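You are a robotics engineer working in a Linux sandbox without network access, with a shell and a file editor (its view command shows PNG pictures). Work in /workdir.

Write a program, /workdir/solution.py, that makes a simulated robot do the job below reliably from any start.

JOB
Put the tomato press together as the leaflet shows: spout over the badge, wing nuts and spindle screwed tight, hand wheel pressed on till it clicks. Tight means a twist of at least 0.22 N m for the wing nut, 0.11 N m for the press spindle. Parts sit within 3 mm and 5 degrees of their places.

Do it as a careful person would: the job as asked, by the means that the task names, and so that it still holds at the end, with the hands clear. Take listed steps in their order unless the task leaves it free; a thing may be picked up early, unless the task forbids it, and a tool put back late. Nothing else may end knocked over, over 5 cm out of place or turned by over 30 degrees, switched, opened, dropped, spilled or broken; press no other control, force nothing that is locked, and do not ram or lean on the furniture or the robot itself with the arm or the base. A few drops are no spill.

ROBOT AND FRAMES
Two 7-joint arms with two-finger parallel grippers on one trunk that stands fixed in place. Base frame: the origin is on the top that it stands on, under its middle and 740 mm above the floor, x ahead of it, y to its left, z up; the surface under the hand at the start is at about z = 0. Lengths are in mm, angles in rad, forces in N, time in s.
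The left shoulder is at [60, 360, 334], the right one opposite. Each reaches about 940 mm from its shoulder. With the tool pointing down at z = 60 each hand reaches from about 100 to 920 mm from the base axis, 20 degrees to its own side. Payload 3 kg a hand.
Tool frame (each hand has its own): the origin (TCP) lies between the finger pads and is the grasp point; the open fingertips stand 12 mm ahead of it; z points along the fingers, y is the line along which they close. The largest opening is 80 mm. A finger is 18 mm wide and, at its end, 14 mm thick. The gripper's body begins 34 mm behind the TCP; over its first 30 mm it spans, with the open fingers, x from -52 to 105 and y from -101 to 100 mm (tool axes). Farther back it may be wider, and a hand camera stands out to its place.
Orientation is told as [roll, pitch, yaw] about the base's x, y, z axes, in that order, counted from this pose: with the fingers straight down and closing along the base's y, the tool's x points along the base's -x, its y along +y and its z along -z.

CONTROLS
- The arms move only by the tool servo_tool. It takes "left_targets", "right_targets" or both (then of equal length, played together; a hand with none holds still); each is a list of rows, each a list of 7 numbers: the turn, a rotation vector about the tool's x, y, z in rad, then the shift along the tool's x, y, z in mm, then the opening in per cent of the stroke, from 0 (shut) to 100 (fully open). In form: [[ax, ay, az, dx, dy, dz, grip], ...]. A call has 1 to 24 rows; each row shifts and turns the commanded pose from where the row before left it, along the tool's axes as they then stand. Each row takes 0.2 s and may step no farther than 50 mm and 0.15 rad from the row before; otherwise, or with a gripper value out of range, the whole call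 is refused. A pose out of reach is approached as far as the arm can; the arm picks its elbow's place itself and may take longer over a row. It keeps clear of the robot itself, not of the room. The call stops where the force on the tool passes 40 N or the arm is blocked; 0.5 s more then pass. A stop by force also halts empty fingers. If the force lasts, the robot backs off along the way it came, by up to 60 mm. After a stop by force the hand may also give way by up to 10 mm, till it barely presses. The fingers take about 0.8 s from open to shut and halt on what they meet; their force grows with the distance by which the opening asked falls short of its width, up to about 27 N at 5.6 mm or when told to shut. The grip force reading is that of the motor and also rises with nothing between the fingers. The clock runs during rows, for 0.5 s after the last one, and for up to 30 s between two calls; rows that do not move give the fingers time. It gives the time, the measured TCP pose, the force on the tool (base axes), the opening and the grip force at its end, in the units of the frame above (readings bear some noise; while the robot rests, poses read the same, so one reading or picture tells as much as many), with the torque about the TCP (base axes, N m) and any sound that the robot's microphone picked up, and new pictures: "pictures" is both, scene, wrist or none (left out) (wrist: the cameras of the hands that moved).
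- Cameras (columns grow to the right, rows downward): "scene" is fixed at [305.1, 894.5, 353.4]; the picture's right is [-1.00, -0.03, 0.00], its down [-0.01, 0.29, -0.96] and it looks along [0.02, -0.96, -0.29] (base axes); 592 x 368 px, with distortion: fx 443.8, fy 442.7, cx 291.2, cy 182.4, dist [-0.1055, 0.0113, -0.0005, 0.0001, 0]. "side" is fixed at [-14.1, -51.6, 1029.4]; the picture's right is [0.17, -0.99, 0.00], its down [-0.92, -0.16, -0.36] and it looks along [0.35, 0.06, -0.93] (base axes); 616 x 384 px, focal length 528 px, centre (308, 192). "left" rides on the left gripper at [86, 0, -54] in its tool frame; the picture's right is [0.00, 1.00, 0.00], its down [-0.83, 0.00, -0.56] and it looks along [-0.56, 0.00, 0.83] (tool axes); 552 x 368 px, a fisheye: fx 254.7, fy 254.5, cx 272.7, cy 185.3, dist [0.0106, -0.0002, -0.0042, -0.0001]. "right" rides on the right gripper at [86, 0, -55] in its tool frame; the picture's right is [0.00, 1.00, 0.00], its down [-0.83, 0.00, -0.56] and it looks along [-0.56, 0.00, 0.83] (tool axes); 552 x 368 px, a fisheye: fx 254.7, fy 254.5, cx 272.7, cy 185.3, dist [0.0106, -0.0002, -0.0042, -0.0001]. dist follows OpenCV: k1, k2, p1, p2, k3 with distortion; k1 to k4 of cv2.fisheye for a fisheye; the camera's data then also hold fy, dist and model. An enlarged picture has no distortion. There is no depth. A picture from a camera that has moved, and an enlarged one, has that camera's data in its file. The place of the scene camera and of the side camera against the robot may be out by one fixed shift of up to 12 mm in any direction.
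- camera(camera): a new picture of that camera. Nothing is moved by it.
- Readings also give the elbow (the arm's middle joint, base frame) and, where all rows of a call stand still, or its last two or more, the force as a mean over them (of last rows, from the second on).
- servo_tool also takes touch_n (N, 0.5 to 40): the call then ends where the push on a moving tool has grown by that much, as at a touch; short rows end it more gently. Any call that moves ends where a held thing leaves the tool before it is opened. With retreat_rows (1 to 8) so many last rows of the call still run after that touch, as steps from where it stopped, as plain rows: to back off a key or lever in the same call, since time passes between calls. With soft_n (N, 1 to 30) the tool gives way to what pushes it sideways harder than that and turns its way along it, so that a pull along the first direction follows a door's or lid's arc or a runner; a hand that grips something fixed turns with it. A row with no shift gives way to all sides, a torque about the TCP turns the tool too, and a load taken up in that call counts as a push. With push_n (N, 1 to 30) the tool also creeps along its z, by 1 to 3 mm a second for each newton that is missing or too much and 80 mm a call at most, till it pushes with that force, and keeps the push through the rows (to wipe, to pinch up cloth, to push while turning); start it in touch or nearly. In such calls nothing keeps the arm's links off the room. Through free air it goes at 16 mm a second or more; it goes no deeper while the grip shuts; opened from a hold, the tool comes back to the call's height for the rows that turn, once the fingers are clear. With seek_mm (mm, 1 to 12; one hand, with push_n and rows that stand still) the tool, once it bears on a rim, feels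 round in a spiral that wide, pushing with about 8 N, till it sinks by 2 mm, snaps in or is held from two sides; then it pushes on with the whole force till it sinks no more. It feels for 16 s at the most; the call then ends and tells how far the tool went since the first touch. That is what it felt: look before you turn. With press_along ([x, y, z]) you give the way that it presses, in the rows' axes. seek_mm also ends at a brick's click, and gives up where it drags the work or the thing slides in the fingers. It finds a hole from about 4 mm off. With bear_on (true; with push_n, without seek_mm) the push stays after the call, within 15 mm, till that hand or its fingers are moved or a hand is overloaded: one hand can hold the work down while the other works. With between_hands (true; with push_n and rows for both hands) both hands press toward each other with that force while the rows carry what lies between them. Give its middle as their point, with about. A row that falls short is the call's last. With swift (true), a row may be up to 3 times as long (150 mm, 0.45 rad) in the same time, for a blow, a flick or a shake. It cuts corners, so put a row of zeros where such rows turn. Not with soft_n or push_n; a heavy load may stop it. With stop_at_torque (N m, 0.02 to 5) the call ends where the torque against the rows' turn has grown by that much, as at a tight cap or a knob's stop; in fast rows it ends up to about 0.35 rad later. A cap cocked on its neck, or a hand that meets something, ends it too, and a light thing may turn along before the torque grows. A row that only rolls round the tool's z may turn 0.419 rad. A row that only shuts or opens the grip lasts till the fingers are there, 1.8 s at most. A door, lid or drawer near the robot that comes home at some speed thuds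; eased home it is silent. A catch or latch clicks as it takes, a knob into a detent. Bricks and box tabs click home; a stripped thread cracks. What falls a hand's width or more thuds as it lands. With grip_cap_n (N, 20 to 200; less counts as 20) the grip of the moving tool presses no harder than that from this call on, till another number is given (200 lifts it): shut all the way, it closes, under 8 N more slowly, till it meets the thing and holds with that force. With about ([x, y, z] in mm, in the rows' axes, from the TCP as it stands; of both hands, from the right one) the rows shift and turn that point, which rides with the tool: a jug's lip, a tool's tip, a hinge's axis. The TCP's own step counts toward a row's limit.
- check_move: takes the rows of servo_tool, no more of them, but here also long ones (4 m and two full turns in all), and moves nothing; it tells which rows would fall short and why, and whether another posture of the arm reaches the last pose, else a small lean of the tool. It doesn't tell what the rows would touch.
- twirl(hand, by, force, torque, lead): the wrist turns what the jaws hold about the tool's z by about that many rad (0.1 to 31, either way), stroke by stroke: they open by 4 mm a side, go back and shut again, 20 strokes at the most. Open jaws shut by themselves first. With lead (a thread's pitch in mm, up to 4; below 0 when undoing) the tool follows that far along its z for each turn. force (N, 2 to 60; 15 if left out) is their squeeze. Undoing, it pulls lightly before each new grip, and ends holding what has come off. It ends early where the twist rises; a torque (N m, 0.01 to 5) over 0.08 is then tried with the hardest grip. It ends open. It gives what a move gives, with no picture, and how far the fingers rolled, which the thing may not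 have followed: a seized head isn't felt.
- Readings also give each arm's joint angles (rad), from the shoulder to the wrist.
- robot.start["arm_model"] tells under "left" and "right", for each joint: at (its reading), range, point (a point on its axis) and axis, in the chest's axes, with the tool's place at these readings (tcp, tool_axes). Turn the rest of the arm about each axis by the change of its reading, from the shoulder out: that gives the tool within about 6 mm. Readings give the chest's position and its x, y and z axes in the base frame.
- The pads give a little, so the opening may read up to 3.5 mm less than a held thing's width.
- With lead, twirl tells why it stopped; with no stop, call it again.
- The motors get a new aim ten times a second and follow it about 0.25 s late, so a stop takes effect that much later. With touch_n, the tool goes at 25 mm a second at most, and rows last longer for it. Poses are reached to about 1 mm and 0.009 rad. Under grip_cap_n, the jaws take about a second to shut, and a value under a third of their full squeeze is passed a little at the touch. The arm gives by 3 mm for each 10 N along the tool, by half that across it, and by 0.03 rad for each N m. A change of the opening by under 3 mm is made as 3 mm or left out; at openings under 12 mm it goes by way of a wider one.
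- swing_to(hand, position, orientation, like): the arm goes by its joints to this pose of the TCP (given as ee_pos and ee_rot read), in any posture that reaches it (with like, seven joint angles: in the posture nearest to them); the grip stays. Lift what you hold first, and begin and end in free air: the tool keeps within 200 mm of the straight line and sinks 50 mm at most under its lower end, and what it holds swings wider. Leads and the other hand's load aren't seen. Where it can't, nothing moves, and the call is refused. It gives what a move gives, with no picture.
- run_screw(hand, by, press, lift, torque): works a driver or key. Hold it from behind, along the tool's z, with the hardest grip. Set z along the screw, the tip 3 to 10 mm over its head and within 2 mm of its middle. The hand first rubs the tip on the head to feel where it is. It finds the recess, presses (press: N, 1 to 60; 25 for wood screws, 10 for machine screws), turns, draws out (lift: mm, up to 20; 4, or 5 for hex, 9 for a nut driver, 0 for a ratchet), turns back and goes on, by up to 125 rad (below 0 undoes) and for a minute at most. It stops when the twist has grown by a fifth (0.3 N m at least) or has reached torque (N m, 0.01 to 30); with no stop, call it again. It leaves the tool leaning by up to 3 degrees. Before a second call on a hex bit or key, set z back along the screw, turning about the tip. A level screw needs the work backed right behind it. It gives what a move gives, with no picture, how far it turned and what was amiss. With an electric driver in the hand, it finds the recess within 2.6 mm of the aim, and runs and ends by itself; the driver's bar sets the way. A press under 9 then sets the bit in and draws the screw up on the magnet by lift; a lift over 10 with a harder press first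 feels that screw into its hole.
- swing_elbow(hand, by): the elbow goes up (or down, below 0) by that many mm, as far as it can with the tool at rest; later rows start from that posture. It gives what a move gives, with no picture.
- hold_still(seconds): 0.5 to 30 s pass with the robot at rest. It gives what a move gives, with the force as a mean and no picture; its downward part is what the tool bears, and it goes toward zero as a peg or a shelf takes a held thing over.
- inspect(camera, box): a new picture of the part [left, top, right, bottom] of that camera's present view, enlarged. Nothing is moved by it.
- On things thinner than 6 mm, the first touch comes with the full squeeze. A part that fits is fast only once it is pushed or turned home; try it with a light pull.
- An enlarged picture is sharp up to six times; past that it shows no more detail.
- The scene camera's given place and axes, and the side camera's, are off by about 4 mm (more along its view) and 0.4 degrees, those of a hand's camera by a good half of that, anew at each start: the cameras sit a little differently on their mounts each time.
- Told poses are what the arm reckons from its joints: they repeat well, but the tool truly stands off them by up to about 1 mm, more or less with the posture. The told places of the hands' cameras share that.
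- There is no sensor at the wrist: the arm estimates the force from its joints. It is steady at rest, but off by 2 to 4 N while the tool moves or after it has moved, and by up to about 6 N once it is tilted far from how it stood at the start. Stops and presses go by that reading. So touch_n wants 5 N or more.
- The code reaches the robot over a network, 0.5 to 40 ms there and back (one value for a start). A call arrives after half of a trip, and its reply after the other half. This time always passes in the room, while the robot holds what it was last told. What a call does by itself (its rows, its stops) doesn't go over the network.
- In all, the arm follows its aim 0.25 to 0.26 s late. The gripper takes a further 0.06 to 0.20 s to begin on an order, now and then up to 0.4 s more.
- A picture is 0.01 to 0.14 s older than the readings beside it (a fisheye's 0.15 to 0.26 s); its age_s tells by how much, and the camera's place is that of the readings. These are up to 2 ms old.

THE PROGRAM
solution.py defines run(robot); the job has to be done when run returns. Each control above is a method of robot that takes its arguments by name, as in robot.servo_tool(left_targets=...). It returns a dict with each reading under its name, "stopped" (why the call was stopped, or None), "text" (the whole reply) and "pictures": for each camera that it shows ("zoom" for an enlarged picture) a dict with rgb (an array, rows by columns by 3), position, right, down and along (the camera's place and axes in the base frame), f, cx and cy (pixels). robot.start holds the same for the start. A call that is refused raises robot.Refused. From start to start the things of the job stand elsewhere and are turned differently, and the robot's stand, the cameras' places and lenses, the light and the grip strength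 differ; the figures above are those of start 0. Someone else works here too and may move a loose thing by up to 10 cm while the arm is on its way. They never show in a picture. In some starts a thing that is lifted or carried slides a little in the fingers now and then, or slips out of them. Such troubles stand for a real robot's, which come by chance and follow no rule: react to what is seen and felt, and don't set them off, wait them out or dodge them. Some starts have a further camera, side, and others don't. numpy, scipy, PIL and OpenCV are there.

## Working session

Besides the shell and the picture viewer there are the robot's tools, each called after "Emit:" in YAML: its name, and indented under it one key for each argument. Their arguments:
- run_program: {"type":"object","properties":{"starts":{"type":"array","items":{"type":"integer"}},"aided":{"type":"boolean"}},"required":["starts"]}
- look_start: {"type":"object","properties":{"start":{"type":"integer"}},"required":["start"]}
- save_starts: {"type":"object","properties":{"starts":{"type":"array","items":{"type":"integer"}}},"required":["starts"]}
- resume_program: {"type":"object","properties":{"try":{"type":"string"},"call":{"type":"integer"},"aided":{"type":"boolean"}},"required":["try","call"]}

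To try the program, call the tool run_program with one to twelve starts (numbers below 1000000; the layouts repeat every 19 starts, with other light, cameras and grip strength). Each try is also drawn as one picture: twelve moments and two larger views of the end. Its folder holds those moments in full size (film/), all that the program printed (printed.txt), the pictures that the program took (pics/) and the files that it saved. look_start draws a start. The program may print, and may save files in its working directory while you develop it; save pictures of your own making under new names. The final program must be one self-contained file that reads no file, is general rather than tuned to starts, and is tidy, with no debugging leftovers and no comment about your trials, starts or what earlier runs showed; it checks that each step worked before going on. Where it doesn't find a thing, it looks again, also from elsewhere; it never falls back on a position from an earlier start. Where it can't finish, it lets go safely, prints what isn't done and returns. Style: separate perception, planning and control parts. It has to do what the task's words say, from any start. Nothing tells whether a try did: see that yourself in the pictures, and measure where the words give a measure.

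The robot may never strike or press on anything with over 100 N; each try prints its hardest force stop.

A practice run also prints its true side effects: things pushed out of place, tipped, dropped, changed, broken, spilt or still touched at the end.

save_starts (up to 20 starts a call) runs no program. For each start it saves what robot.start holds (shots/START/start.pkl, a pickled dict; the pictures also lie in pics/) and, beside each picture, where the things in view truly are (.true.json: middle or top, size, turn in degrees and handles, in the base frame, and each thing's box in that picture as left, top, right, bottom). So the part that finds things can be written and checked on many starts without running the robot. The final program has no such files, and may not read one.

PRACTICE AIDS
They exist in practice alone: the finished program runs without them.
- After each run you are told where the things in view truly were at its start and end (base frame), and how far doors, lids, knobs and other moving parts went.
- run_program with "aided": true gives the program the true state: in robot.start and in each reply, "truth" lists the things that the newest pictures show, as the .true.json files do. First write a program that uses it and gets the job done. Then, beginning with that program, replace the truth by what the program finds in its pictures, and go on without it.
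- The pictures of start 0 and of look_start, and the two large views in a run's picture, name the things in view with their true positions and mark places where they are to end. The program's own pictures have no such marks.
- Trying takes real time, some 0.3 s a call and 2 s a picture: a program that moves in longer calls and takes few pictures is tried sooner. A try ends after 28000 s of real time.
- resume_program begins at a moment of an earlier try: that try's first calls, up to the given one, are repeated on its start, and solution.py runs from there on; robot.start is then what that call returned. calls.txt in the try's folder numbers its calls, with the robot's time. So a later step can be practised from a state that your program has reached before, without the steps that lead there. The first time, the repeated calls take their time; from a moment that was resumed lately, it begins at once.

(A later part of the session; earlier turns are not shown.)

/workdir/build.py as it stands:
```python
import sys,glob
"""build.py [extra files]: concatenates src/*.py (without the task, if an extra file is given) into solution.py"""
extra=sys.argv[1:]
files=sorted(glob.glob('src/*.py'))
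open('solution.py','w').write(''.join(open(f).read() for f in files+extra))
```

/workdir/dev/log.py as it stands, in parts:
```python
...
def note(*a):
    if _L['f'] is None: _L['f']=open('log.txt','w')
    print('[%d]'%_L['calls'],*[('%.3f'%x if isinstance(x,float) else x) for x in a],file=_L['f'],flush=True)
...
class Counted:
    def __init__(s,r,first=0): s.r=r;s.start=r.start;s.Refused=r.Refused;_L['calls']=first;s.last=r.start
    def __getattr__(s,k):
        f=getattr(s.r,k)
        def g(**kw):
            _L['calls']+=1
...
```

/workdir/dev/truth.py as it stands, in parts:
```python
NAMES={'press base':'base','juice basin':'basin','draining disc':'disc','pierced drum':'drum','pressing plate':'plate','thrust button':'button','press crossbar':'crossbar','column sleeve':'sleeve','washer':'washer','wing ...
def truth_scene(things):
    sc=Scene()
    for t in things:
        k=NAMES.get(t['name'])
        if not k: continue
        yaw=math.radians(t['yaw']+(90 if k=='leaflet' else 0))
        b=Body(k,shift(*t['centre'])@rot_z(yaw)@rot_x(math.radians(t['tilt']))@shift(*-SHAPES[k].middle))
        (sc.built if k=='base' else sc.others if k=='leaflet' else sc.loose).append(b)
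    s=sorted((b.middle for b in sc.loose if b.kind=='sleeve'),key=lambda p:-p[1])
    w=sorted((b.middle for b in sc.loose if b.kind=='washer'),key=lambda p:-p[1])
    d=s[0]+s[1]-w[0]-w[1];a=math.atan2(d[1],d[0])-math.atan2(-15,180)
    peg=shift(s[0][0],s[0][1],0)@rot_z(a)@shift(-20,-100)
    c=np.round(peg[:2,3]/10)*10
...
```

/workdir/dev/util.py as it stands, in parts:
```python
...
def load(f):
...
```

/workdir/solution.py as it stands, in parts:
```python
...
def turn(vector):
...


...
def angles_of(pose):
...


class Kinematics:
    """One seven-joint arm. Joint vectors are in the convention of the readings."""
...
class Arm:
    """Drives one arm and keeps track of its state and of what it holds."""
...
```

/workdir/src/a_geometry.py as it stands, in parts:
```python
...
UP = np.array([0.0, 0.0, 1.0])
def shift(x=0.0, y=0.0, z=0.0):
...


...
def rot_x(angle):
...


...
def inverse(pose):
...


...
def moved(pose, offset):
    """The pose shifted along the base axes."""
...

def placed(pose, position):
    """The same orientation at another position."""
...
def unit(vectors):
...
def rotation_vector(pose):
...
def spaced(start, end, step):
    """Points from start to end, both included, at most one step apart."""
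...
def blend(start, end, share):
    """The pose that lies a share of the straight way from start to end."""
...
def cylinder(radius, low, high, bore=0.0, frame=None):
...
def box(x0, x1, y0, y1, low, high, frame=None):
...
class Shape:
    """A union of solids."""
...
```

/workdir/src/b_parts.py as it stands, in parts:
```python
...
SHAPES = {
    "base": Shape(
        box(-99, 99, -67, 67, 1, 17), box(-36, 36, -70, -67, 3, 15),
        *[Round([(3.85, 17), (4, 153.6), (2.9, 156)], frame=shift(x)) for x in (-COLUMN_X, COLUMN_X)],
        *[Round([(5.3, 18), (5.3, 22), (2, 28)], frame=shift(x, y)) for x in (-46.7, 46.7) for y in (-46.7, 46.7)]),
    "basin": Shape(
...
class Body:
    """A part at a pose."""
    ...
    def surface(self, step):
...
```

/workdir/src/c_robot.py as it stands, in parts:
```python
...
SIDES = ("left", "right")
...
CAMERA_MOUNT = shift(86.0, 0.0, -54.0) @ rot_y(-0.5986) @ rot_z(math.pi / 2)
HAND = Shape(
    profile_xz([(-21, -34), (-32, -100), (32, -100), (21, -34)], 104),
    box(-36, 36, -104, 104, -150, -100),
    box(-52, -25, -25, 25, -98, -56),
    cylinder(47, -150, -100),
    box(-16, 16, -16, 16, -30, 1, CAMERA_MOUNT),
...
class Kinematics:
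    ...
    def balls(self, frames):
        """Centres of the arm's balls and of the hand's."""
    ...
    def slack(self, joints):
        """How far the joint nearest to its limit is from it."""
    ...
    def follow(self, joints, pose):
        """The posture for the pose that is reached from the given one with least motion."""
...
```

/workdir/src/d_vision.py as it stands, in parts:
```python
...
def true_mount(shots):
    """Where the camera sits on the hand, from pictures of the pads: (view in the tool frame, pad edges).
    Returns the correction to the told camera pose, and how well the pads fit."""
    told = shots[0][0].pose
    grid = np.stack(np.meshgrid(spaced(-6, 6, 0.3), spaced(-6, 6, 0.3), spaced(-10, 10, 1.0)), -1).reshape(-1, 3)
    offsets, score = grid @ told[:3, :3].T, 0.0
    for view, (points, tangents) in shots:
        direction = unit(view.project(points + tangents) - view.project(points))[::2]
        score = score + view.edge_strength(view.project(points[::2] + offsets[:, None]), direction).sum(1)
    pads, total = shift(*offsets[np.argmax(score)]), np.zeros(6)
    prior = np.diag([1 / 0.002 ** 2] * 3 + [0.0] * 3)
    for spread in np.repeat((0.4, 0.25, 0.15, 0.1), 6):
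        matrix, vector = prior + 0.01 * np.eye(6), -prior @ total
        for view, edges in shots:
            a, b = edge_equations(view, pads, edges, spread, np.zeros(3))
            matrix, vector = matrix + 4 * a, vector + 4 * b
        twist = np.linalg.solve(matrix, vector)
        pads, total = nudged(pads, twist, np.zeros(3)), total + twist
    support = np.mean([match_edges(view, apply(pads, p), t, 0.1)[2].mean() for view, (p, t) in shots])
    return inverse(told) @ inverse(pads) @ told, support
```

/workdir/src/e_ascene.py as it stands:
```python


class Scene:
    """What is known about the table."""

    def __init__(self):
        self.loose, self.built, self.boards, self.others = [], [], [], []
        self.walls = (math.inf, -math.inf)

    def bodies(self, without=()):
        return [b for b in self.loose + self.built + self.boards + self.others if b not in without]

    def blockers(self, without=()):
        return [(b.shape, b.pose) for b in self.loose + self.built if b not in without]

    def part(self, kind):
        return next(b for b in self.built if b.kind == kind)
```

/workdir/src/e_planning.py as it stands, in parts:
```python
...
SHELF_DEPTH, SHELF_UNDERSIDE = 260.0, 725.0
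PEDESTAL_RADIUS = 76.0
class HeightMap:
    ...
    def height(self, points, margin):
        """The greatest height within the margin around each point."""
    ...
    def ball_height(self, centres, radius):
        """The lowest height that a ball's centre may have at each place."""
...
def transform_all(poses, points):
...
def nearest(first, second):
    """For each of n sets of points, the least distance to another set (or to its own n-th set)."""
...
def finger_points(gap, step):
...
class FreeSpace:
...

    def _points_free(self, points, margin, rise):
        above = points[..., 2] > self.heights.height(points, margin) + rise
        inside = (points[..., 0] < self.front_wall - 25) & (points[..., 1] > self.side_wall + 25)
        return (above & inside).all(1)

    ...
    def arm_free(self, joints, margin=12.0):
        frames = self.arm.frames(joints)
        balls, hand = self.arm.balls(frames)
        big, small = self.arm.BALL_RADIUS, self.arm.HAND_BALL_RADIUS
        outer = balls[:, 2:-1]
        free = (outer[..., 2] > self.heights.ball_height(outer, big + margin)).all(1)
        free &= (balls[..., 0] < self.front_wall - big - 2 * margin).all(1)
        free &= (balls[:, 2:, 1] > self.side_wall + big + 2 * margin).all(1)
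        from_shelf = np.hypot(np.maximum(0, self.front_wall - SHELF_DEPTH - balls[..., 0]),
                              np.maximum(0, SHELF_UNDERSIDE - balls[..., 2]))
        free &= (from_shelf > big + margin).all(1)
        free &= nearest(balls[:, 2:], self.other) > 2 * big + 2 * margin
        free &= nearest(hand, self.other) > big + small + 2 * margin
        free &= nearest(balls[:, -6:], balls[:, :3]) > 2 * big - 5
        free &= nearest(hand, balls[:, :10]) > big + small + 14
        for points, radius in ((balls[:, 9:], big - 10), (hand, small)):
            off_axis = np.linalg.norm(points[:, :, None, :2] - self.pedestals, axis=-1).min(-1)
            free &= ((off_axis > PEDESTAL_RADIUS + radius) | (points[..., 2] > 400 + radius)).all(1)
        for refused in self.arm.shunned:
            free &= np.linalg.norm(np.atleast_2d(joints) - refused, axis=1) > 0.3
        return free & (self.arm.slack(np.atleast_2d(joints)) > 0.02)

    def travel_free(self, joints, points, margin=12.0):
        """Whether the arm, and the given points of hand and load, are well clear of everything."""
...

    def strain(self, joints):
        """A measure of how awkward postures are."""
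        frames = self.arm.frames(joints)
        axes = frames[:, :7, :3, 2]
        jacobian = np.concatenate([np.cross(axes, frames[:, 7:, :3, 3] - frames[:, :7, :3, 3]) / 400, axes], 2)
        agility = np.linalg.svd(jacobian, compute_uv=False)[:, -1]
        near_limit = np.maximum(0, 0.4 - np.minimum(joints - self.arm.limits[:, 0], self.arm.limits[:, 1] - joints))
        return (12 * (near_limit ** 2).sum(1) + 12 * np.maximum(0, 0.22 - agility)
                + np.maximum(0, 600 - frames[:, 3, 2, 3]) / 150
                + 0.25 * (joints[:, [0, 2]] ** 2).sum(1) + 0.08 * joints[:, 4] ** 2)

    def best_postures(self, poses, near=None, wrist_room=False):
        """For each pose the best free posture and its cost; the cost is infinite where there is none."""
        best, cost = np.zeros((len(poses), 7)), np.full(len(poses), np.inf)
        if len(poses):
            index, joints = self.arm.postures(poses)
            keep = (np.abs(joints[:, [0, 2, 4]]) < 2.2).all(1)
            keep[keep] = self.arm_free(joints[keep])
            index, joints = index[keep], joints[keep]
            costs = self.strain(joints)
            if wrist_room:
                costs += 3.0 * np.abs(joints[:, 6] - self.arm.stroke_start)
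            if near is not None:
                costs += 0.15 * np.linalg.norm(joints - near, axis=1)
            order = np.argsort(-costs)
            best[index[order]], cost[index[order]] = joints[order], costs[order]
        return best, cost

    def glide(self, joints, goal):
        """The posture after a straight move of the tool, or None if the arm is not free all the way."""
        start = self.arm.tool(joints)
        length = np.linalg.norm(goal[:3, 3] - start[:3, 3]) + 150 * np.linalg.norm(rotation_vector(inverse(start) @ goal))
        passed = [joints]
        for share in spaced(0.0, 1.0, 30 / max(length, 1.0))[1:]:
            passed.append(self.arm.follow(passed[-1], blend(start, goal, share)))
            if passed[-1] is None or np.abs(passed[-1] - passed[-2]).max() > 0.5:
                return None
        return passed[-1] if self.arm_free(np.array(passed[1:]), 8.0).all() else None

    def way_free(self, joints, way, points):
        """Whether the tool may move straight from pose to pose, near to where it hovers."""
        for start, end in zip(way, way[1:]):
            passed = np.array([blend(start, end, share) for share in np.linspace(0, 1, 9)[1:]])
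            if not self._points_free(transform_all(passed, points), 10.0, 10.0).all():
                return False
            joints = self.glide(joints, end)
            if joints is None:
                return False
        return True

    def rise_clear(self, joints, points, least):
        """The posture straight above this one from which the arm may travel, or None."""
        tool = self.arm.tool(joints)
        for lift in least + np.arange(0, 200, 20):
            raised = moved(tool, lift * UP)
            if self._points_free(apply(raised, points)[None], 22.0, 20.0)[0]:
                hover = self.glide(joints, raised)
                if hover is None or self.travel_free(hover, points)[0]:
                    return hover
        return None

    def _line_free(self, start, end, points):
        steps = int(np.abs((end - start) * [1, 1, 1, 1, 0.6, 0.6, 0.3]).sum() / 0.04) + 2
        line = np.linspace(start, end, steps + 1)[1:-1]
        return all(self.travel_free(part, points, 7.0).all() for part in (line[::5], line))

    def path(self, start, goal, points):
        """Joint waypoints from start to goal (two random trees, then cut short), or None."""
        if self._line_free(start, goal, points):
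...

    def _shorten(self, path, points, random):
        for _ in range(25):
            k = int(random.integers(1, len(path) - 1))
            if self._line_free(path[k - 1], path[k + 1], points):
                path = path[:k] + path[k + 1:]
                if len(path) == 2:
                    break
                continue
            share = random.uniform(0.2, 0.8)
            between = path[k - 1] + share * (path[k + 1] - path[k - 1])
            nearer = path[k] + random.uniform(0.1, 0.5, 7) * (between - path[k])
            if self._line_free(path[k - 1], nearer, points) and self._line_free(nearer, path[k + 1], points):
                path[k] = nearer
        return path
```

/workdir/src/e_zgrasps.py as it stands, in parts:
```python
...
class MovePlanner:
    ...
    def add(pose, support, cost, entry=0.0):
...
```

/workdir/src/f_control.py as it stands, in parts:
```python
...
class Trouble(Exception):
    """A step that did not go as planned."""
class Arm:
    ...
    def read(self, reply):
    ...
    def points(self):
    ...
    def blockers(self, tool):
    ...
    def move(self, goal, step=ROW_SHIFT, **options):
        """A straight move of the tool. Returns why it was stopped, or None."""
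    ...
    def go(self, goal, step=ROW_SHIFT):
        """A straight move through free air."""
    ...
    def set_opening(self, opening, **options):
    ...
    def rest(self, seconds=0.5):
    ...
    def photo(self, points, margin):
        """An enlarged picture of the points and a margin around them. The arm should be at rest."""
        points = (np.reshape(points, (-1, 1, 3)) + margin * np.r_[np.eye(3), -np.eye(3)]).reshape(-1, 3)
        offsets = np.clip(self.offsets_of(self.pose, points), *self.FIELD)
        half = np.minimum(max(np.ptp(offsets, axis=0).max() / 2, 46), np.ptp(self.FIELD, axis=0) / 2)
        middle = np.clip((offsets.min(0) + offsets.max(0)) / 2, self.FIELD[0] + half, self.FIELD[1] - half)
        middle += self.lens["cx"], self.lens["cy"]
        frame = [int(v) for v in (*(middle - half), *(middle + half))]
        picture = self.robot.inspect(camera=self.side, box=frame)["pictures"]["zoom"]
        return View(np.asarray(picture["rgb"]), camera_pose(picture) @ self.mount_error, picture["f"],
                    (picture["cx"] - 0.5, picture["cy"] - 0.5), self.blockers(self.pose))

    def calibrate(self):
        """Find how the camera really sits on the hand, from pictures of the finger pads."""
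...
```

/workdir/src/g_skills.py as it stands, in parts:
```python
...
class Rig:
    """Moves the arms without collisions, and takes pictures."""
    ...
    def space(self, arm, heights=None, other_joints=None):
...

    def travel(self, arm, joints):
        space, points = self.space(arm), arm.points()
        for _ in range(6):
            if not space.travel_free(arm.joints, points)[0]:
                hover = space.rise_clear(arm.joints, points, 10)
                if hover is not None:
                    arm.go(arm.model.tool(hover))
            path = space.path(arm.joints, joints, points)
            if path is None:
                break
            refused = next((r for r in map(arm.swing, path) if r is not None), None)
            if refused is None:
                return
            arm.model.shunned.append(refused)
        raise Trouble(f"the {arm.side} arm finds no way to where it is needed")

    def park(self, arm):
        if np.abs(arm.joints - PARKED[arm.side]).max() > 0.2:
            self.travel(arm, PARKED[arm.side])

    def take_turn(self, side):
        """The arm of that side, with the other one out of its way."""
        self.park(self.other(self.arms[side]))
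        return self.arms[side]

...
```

```bash
cd /workdir
python3 - <<'EOF'
s=open('src/e_planning.py').read()
s=s.replace("        free &= nearest(balls[:, -6:], balls[:, :3]) > 2 * big - 5\n","        free &= nearest(balls[:, -6:], balls[:, :3]) > 2 * big + 3 * min(margin, 10.0) - 12\n")
open('src/e_planning.py','w').write(s)
s=open('src/e_ascene.py').read()
s=s.replace("self.walls = (math.inf, -math.inf)","self.walls = (690.0, -530.0)")
open('src/e_ascene.py','w').write(s)
s=open('src/f_control.py').read()
s=s.replace('''        middle += self.lens["cx"], self.lens["cy"]
        frame = [int(v) for v in (*(middle - half), *(middle + half))]
''','''        return self.zoom(middle - half, middle + half)

    def zoom(self, low, high):
        """An enlarged picture of a part of the fisheye's, given by its corners' offsets from the centre."""
        frame = [int(v) for v in np.r_[low, high] + [self.lens["cx"], self.lens["cy"]] * 2]
''')
open('src/f_control.py','w').write(s)
s=open('src/d_vision.py').read()
s=s.replace("spaced(-6, 6, 0.3), spaced(-6, 6, 0.3), spaced(-10, 10, 1.0)","spaced(-7.5, 7.5, 0.3), spaced(-7.5, 7.5, 0.3), spaced(-12, 12, 1.0)")
open('src/d_vision.py','w').write(s)
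s=open('dev/log.py').read()
s=s.replace("s.last=r.start\n","s.last=r.start\n    def fill(s):\n        s.start=dict(s.start);s.start['pictures']={k:s.r.camera(camera=k)['pictures'][k] for k in SIDES};return s\n")
open('dev/log.py','w').write(s)
EOF
cat > dev/y4.py <<'EOF'
def view_posture(rig,arm,eye,aim):
    sp=rig.space(arm);poses=[];extra=[]
    for d in ((0,0,0),(0,0,40),(30,0,0),(-30,0,0),(0,30,0),(0,-30,0)):
        e=np.add(eye,d);along=unit(np.subtract(aim,e))
        for sign in (1,-1):
            right=unit(np.cross(np.cross(along,(0,sign,0)),along));f=shift(*e);f[:3,:3]=np.c_[right,np.cross(along,right),along]
            poses.append(f@rot_x(-0.19)@inverse(CAMERA_MOUNT));extra.append(np.linalg.norm(d)/40)
    Q,c=sp.best_postures(poses,arm.joints);c+=extra
    ok=np.isfinite(c);ok[ok]=sp.travel_free(Q[ok],arm.points());c[~ok]=np.inf
    note('view',eye,c.min(),Q[np.argmin(c)])
    return Q[np.argmin(c)] if ok.any() else None
def run(robot):
    robot=Counted(robot)
    sc=Scene();sc.others=[Body('room',np.eye(4))];rig=Rig(robot,sc);out=[]
    for a in rig.arms.values():
        a.move(placed(a.pose,[430,a.pose[1,3],370]));a.calibrate()
    for side,y in (('left',290),('right',-220)):
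        a=rig.take_turn(side);a.set_opening(80.)
        for eye,aim in (((450,y,420),(325,y,0)),((210,y+110,420),(325,y,0)),((210,y-110,420),(325,y,0)),((230,y-60,450),(600,y-170,50))):
            q=view_posture(rig,a,eye,aim)
            if q is None: continue
            rig.travel(a,q);a.rest()
            for lo,hi in ((((-180,-165),(45,60)),((-45,-165),(180,60))) if aim[2]==0 else (((-180,-170),(180,70)),)):
                v=a.zoom(lo,hi);out.append((v.rgb,v.pose,v.focal,v.centre,v.blockers[0][1],v.blockers[1][1],side,aim[2]>0))
    _pk.dump((out,robot.start.get('truth')),open('survey.pkl','wb'))
SHAPES['room']=Shape(box(100,760,-560,640,0,170),box(540,760,-320,400,0,275))
EOF
python3 build.py dev/log.py dev/y4.py
```

```text
(no output)
```

Emit:
run_program:
  starts: [21,28]

```text
start 21: the program crashed; ended at 13 s after 18 calls; force stops 0; side effects: none; picture: runs/019_start21/film.png
truly, at the start (base frame, mm): press base middle [217.0, -16.0, 78.0], turned -6.0 degrees; juice basin middle [429.0, 303.0, 21.0], turned -88.0 degrees; draining disc middle [255.0, 338.0, 19.0], turned -74.0 degrees; pierced drum middle [447.0, 152.0, 40.0], turned -9.0 degrees; pressing plate middle [268.0, 216.0, 40.0], turned -91.0 degrees; thrust button middle [271.0, -323.0, 15.0], turned 40.0 degrees; press crossbar middle [422.0, -227.0, 20.0], turned 83.0 degrees; column sleeve middle [360.0, -150.0, 63.0], turned -90.0 degrees; washer middle [270.0, -145.0, 18.0], turned -90.0 degrees; column sleeve middle [360.0, -205.0, 63.0], turned -90.0 degrees; washer middle [270.0, -195.0, 18.0], turned -90.0 degrees; wing nut middle [346.0, -298.0, 16.0], turned 167.0 degrees; wing nut middle [217.0, -311.0, 10.0], turned 79.0 degrees; press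 spindle middle [438.0, -383.0, 20.0], turned -176.0 degrees; hand wheel middle [368.0, -396.0, 18.0], turned 77.0 degrees; press leaflet middle [630.0, 26.0, 133.0], turned -89.0 degrees
truly, at the end (base frame, mm): press base middle [217.0, -16.0, 78.0], turned -6.0 degrees; juice basin middle [429.0, 303.0, 21.0], turned -88.0 degrees; draining disc middle [255.0, 338.0, 19.0], turned -74.0 degrees; pierced drum middle [447.0, 152.0, 40.0], turned -9.0 degrees; pressing plate middle [268.0, 216.0, 40.0], turned -91.0 degrees; thrust button middle [271.0, -323.0, 15.0], turned 40.0 degrees; press crossbar middle [422.0, -227.0, 20.0], turned 83.0 degrees; column sleeve middle [360.0, -150.0, 63.0], turned -90.0 degrees; washer middle [270.0, -145.0, 18.0], turned -90.0 degrees; column sleeve middle [360.0, -205.0, 63.0], turned -90.0 degrees; washer middle [270.0, -195.0, 18.0], turned -90.0 degrees; wing nut middle [346.0, -298.0, 16.0], turned 167.0 degrees; wing nut middle [217.0, -311.0, 10.0], turned 79.0 degrees; press spindle middle [438.0, -383.0, 20.0], turned -176.0 degrees; hand wheel middle [368.0, -396.0, 18.0], turned 77.0 degrees; press leaflet middle [630.0, 26.0, 133.0], turned -89.0 degrees
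Traceback (most recent call last):
  File "solution.py", line 1523, in run
    a=rig.take_turn(side);a.set_opening(80.)
  File "solution.py", line 1363, in take_turn
    self.park(self.other(self.arms[side]))
    ~~~~~~~~~^^^^^^^^^^^^^^^^^^^^^^^^^^^^^
  File "solution.py", line 1359, in park
    self.travel(arm, PARKED[arm.side])
    ~~~~~~~~~~~^^^^^^^^^^^^^^^^^^^^^^^
  File "solution.py", line 1355, in travel
    raise Trouble(f"the {arm.side} arm finds no way to where it is needed")
<run_path>.Trouble: the right arm finds no way to where it is needed

start 28: the program crashed; ended at 13 s after 18 calls; force stops 0; side effects: none; picture: runs/019_start28/film.png
truly, at the start (base frame, mm): press base middle [326.0, -50.0, 78.0], turned 3.0 degrees; juice basin middle [440.0, 295.0, 21.0], turned -26.0 degrees; draining disc middle [257.0, 315.0, 19.0], turned -90.0 degrees; pierced drum middle [440.0, 112.0, 41.0], turned -60.0 degrees; pressing plate middle [270.0, 160.0, 40.0], turned -90.0 degrees; thrust button middle [243.0, -392.0, 15.0], turned -4.0 degrees; press crossbar middle [430.0, -300.0, 20.0], turned -90.0 degrees; column sleeve middle [360.0, -200.0, 63.0], turned -90.0 degrees; washer middle [270.0, -195.0, 18.0], turned -90.0 degrees; column sleeve middle [360.0, -255.0, 63.0], turned -90.0 degrees; washer middle [270.0, -245.0, 18.0], turned -90.0 degrees; wing nut middle [244.0, -314.0, 16.0], turned -79.0 degrees; wing nut middle [288.0, -359.0, 16.0], turned -87.0 degrees; press spindle middle [416.0, -429.0, 20.0], turned -151.0 degrees; hand wheel middle [339.0, -450.0, 18.0], turned 28.0 degrees; press leaflet middle [615.0, -35.0, 133.0], turned -90.0 degrees
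truly, at the end (base frame, mm): press base middle [326.0, -50.0, 78.0], turned 3.0 degrees; juice basin middle [440.0, 295.0, 21.0], turned -26.0 degrees; draining disc middle [257.0, 315.0, 19.0], turned -90.0 degrees; pierced drum middle [440.0, 112.0, 41.0], turned -60.0 degrees; pressing plate middle [270.0, 160.0, 40.0], turned -90.0 degrees; thrust button middle [243.0, -392.0, 15.0], turned -4.0 degrees; press crossbar middle [430.0, -300.0, 20.0], turned -90.0 degrees; column sleeve middle [360.0, -200.0, 63.0], turned -90.0 degrees; washer middle [270.0, -195.0, 18.0], turned -90.0 degrees; column sleeve middle [360.0, -255.0, 63.0], turned -90.0 degrees; washer middle [270.0, -245.0, 18.0], turned -90.0 degrees; wing nut middle [244.0, -314.0, 16.0], turned -79.0 degrees; wing nut middle [288.0, -359.0, 16.0], turned -87.0 degrees; press spindle middle [416.0, -429.0, 20.0], turned -151.0 degrees; hand wheel middle [339.0, -450.0, 18.0], turned 28.0 degrees; press leaflet middle [615.0, -35.0, 133.0], turned -90.0 degrees
Traceback (most recent call last):
  File "solution.py", line 1523, in run
    a=rig.take_turn(side);a.set_opening(80.)
  File "solution.py", line 1363, in take_turn
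    self.park(self.other(self.arms[side]))
    ~~~~~~~~~^^^^^^^^^^^^^^^^^^^^^^^^^^^^^
  File "solution.py", line 1359, in park
    self.travel(arm, PARKED[arm.side])
    ~~~~~~~~~~~^^^^^^^^^^^^^^^^^^^^^^^
  File "solution.py", line 1355, in travel
    raise Trouble(f"the {arm.side} arm finds no way to where it is needed")
<run_path>.Trouble: the right arm finds no way to where it is needed
```

```bash
cd /workdir && cat dev/fake.py dev/p1.py && python3 - <<'EOF'
s=open('src/e_planning.py').read()
a=s.index('    def _points_free(');b=s.index('    def strain(')
new='''    def _above(self, points, margin, rise):
        return (points[..., 2] > self.heights.height(points, margin) + rise).all(1)

    def _from_walls(self, points):
        return np.minimum(self.front_wall - points[..., 0], points[..., 1] - self.side_wall).min(1)

    def fingers_free(self, poses, gap, margin):
        return self._above(transform_all(poses, finger_points(gap, 3.0)), margin, 0.7)

    def hand_free(self, poses, gap, margin):
        """Whether the hand fits at each pose; the fingers may come nearer to things than its body."""
        poses = np.asarray(poses)
        free = self.fingers_free(poses, gap, margin)
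        for step in (18.0, 7.0):
            body = transform_all(poses[free], HAND.surface(step))
            free[free] = self._above(body, margin + 4.0, margin + 1.0) & (self._from_walls(body) > 30)
        return free

    def _room(self, frames):
        """The least room, beyond a basic allowance, between this arm and walls, shelf and robot."""
        balls, hand = self.arm.balls(frames)
        big, small = self.arm.BALL_RADIUS, self.arm.HAND_BALL_RADIUS
        from_shelf = np.hypot(np.maximum(0, self.front_wall - SHELF_DEPTH - balls[..., 0]),
                              np.maximum(0, SHELF_UNDERSIDE - balls[..., 2]))
        room = [self._from_walls(balls[:, 2:]) - big - 12, self._from_walls(hand) - small - 12,
                from_shelf.min(1) - big,
                nearest(balls[:, 2:], self.other) - 2 * big - 12, nearest(hand, self.other) - big - small - 12,
                (nearest(balls[:, -6:], balls[:, :3]) - 2 * big + 8) / 2.5, nearest(hand, balls[:, :10]) - big - small - 5]
        for points, radius in ((balls[:, 9:], big - 20), (hand, small - 10)):
            off_axis = np.linalg.norm(points[:, :, None, :2] - self.pedestals, axis=-1).min(-1)
            room.append(np.maximum(off_axis - PEDESTAL_RADIUS, points[..., 2] - 400).min(1) - radius)
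        return np.min(room, axis=0)

    def _arm_above(self, frames, margin):
        outer = self.arm.balls(frames)[0][:, 2:-1]
        return (outer[..., 2] > self.heights.ball_height(outer, self.arm.BALL_RADIUS + margin)).all(1)

    def arm_free(self, joints, margin=12.0, room=None):
        joints = np.atleast_2d(joints)
        frames = self.arm.frames(joints)
        return self._arm_above(frames, margin) & (self.arm.slack(joints) > 0.02) \\
            & (self._room(frames) > (margin if room is None else room))

    def hovers(self, tools, points, margin=12.0):
        """Whether the given points of hand and load are well above all things at each tool pose."""
        return self._above(transform_all(np.asarray(tools), points), margin + 10, margin + 6)

    def travel_free(self, joints, points, margin=12.0, room=None):
        joints = np.atleast_2d(joints)
        free = self.arm_free(joints, margin, room)
        free[free] = self.hovers(self.arm.frames(joints[free])[:, 7], points, margin)
        return free

    def welcome(self, joints):
        """Whether postures are well away from those that the robot has refused."""
        refused = np.reshape(self.arm.shunned, (-1, 7))
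        return (np.linalg.norm(np.atleast_2d(joints)[:, None] - refused, axis=-1) > 0.25).all(1)

'''
s=s[:a]+new+s[b:]
s=s.replace("keep[keep] = self.arm_free(joints[keep])","keep[keep] = self.arm_free(joints[keep], 8.0, 5.0) & self.welcome(joints[keep])")
a=s.index('    def glide(');b=s.index('    def _shorten(')
new='''    def glide(self, joints, goal):
        """The posture after a straight move of the tool, or None if the arm is not free all the way."""
        start = self.arm.tool(joints)
        length = np.linalg.norm(goal[:3, 3] - start[:3, 3]) + 150 * np.linalg.norm(rotation_vector(inverse(start) @ goal))
        passed = [joints]
        for share in spaced(0.0, 1.0, 30 / max(length, 1.0))[1:]:
            passed.append(self.arm.follow(passed[-1], blend(start, goal, share)))
            if passed[-1] is None or np.abs(passed[-1] - passed[-2]).max() > 0.5:
                return None
        room = min(3.0, self._room(self.arm.frames(joints))[0] - 1)
        return passed[-1] if self.arm_free(np.array(passed[1:]), 4.0, room).all() else None

    def way_free(self, joints, way, points):
        """Whether the tool may move straight from pose to pose, near to where it hovers."""
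        for start, end in zip(way, way[1:]):
            if not self.hovers([blend(start, end, share) for share in np.linspace(0, 1, 9)[1:]], points, 2.0).all():
                return False
            joints = self.glide(joints, end)
            if joints is None:
                return False
        return True

    def rise_clear(self, joints, points, least):
        """The posture straight above this one from which the arm may travel, or None."""
        tool = self.arm.tool(joints)
        for lift in least + np.arange(0, 260, 20):
            raised = moved(tool, lift * UP)
            if self.hovers([raised], points, 13.0)[0]:
                hover = self.glide(joints, raised)
                if hover is None or self.travel_free(hover, points, room=-math.inf)[0]:
                    return hover
        return None

    def _line_free(self, start, end, points):
        steps = int(np.abs((end - start) * [1, 1, 1, 1, 0.6, 0.6, 0.3]).sum() / 0.04) + 2
        line = np.linspace(start, end, steps + 1)[1:-1]
        room = min(9.0, self._room(self.arm.frames([start, end])).min() - 1)
        if self.welcome([start, end]).all() and not self.welcome(line).all():
            return False
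        return all(self.travel_free(part, points, 7.0, room).all() for part in (line[::5], line))

    def path(self, start, goal, points):
        """Joint waypoints from start to goal (two random trees, then cut short), or None."""
        if self._line_free(start, goal, points):
            return [goal]
        random = np.random.default_rng(len(self.arm.shunned))
        trees = [[[start]], [[goal]]]
        for attempt in range(1500):
            branches = trees[attempt % 2]
            anchor = branches[random.integers(len(branches))][-1] if attempt % 3 == 2 else \\
                start + random.uniform() * (goal - start)
            target = anchor + random.normal(0, random.uniform(0.15, min(0.3 + attempt / 100, 1.2)), 7)
            if not (self.travel_free(target, points)[0] and self.welcome(target)[0]):
                continue
            reached = []
            for tree in trees:
                for branch in sorted(tree, key=lambda b: np.linalg.norm(b[-1] - target) + 0.3 * len(b))[:2]:
                    if self._line_free(branch[-1], target, points):
                        reached.append(branch + [target])
                        tree.append(reached[-1])
                        break
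            if len(reached) == 2:
                return self._shorten(reached[0] + reached[1][-2::-1], points, random)[1:]
        return None

'''
s=s[:a]+new+s[b:]
s=s.replace("""            if self._line_free(path[k - 1], nearer, points) and self._line_free(nearer, path[k + 1], points):
""","""            if self.travel_free(nearer, points, 9.0)[0] and self._line_free(path[k - 1], nearer, points) \\
                    and self._line_free(nearer, path[k + 1], points):
""")
s=s.replace("""                + 0.25 * (joints[:, [0, 2]] ** 2).sum(1) + 0.08 * joints[:, 4] ** 2)""","""                + np.maximum(0, 25 - self._room(frames)) / 15
                + 0.25 * (joints[:, [0, 2]] ** 2).sum(1) + 0.08 * joints[:, 4] ** 2)""")
open('src/e_planning.py','w').write(s)
s=open('src/g_skills.py').read()
a=s.index('    def travel(');b=s.index('    def park(')
new='''    def travel(self, arm, joints):
        """Take the arm to a posture, around everything that is known."""
        space, points = self.space(arm), arm.points()
        for _ in range(6):
            if not space.travel_free(arm.joints, points, 9.0, -math.inf)[0]:
                hover = space.rise_clear(arm.joints, points, 10)
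                arm.go(moved(arm.pose, 40 * UP) if hover is None else arm.model.tool(hover))
                continue
            path = space.path(arm.joints, joints, points)
            if path is None:
                break
            refused = next((r for r in map(arm.swing, path) if r is not None), None)
            if refused is None:
                return
            arm.model.shunned.append(refused)
            if space.way_free(arm.joints, [arm.pose, arm.model.tool(refused)], points):
                arm.move(arm.model.tool(refused))
            if not space.welcome(joints)[0]:
                if np.allclose(arm.pose, arm.model.tool(joints), atol=5):
                    return
                break
        raise Trouble(f"the {arm.side} arm finds no way to where it is needed")

'''
s=s[:a]+new+s[b:]
open('src/g_skills.py','w').write(s)
s=open('dev/y4.py').read().replace("[430,a.pose[1,3],370]","[430,max(a.pose[1,3],-350),370]");open('dev/y4.py','w').write(s)
EOF
```

```text
import pickle,json,glob
class Fake:
    class Refused(Exception): pass
    def __init__(s,n):
        s.start=pickle.load(open(f'shots/{n}/start.pkl','rb'))
        s.start['truth']=max((json.load(open(f))['things'] for f in glob.glob(f'shots/{n}/pics/*.true.json')),key=len)
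        s.K={k:Kinematics(k,s.start) for k in SIDES};s.q={k:np.array(s.start[k+'_joint angles']) for k in SIDES};s.gap={k:80. for k in SIDES};s.n=0;s.log=[]
    def rep(s):
        s.n+=1;r={'stopped':None,'text':'','t':s.n}
        for k in SIDES:
            T=s.K[k].tool(s.q[k]);r.update({k+'_ee_pos':T[:3,3],k+'_ee_rot':angles_of(T),k+'_joint angles':s.q[k],k+'_finger_gap':s.gap[k],k+'_ft_force':[0,0,0],k+'_torque':[0,0,0]})
        return r
    def swing_to(s,hand,position,orientation,like):
        s.log.append((s.n+1,hand,s.q[hand],np.array(like)));s.q[hand]=np.array(like);return s.rep()
    def hold_still(s,**k): return s.rep()
    camera=inspect=hold_still
exec(open('/workdir/dev/vis.py').read());exec(open('/workdir/dev/truth.py').read())
PARK={'left':np.array([-0.6,-0.75,0,2.35,0,1.54,0]),'right':np.array([0.0,-0.75,0,2.35,0,1.54,0])}
def load_poses(n):
    try: return pickle.load(open('/workdir/dev/poses.pkl','rb'))[n]
    except Exception: return None
for n in map(int,sys.argv[1:]):
    S=pickle.load(open(f'shots/{n}/start.pkl','rb'))
    sc=truth_scene(max((json.load(open(f))['things'] for f in glob.glob(f'shots/{n}/pics/*.true.json')),key=len))
    K={s:Kinematics(s,S) for s in SIDES};out=[];T0=time.time()
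    for fit in LEAFLET_STEPS:
        body=[b for b in sc.loose if b.kind==fit.kind][0]
        txt=fit.kind+':'
        for rep in range(4):
            t=time.time()
            H=HeightMap(sc.bodies([body]));sp={s:FreeSpace(H,sc.walls,K[s],K[o],PARK[o]) for s,o in zip(SIDES,SIDES[::-1])}
            goal=goal_of(fit,sc.part(fit.mate))
            m=MovePlanner(body,sp).first_move(goal,stands_for(body,sc,H),spots_for(body,sc,H))
            if m is None: txt+=' NONE(%.0fs)'%(time.time()-t);body.pose=goal.poses[0];break
            txt+=' %s%d/%.1f'%(m.side[0],np.degrees(m.pick.grasp.lean),m.cost)+('' if m.place is goal else '>%s(%d)'%(m.place.support.kind[:3],m.put.part[2,3]))+('(%.0fs)'%(time.time()-t) if time.time()-t>8 else '')
            body.pose=m.put.part
            if m.place is goal: break
        out.append(txt);sc.loose.remove(body);sc.built.append(body)
    print(n,'%.0fs'%(time.time()-T0),' | '.join(out),flush=True)
```

```bash
cd /workdir && cat > dev/fake.py <<'EOF'
import pickle,json,glob
class Fake:
    class Refused(Exception): pass
    def __init__(s,n):
        s.start=pickle.load(open(f'/workdir/shots/{n}/start.pkl','rb'))
        s.start['truth']=max((json.load(open(f))['things'] for f in glob.glob(f'/workdir/shots/{n}/pics/*.true.json')),key=len)
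        s.K={k:Kinematics(k,s.start) for k in SIDES};s.q={k:np.array(s.start[k+'_joint angles']) for k in SIDES};s.gap={k:80. for k in SIDES};s.n=0;s.zooms=0
    def rep(s,stop=None):
        s.n+=1;r={'stopped':stop,'text':'','t':s.n}
        for k in SIDES:
            T=s.K[k].tool(s.q[k]);r.update({k+'_ee_pos':T[:3,3],k+'_ee_rot':angles_of(T),k+'_joint angles':s.q[k],k+'_finger_gap':s.gap[k],k+'_finger_force':0,k+'_ft_force':[0,0,0],k+'_torque':[0,0,0]})
        return r
    def swing_to(s,hand,position,orientation,like):
        s.q[hand]=np.array(like);return s.rep()
    def servo_tool(s,**kw):
        for k in SIDES:
            T=s.K[k].tool(s.q[k]);rows=kw.get(k+'_targets',[]);assert len(rows)<=24
            for r in rows:
                assert np.linalg.norm(r[3:6])<=50 and (np.linalg.norm(r[:3])<=.15 or (abs(r[2])<.419 and not r[0] and not r[1])),r
                T=T@shift(*r[3:6])@turn(r[:3]);q=s.K[k].follow(s.q[k],T)
                if q is None or s.K[k].slack(q)<0: return s.rep('out of reach')
                s.q[k]=q;s.gap[k]=r[6]*.8
        return s.rep()
    def hold_still(s,**k): return s.rep()
    def inspect(s,camera,box):
        s.zooms+=1;r=s.rep();T=s.K[camera].tool(s.q[camera])@CAMERA_MOUNT
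        r['pictures']={'zoom':dict(rgb=np.zeros((60,60,3),np.uint8),position=T[:3,3],right=T[:3,0],down=T[:3,1],along=T[:3,2],f=60.,cx=30,cy=30)};return r
    camera=hold_still
EOF
cat > dev/f1.py <<'EOF'
import sys,os,time
os.makedirs('/tmp/f',exist_ok=True);os.chdir('/tmp/f')
exec(open('/workdir/solution.py').read());exec(open('/workdir/dev/fake.py').read())
Arm.calibrate=lambda s:True
for n in map(int,sys.argv[1:]):
    t=time.time();f=Fake(n);run(f);print(n,f.n,f.zooms,round(time.time()-t))
EOF
python3 build.py dev/log.py dev/y4.py && python3 dev/f1.py 2 9 0 17 && head -8 /tmp/f/log.txt
```

```text
2 40 14 2
9 40 14 2
0 40 14 2
17 40 14 2
[5] view (450, 290, 420) 0.769 [ 0.25 -0.85 -0.01  2.77 -0.04  1.11 -2.89]
[10] view (210, 400, 420) 0.739 [-0.26 -0.97  0.01  2.77  0.19  1.55 -0.37]
[14] view (210, 180, 420) 0.214 [ 0.14 -0.80  0.44  2.62  0.17  1.51  0.47]
[18] view (230, 230, 450) 0.726 [ 0.27 -1.11  0.17  2.78  0.23  1.10  0.19]
[24] view (450, -220, 420) 0.520 [ 0.22 -0.77  0.21  2.71  0.11  1.08 -2.82]
[28] view (210, -110, 420) 0.605 [ 0.30 -0.61  0.45  2.50  0.16  1.47  0.68]
[33] view (210, -330, 420) 0.644 [-0.07 -1.00  0.07  2.79  0.28  1.52 -0.16]
[37] view (230, -280, 450) 0.763 [ 0.09 -1.16  0.23  2.77 -0.04  1.24  0.33]
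```

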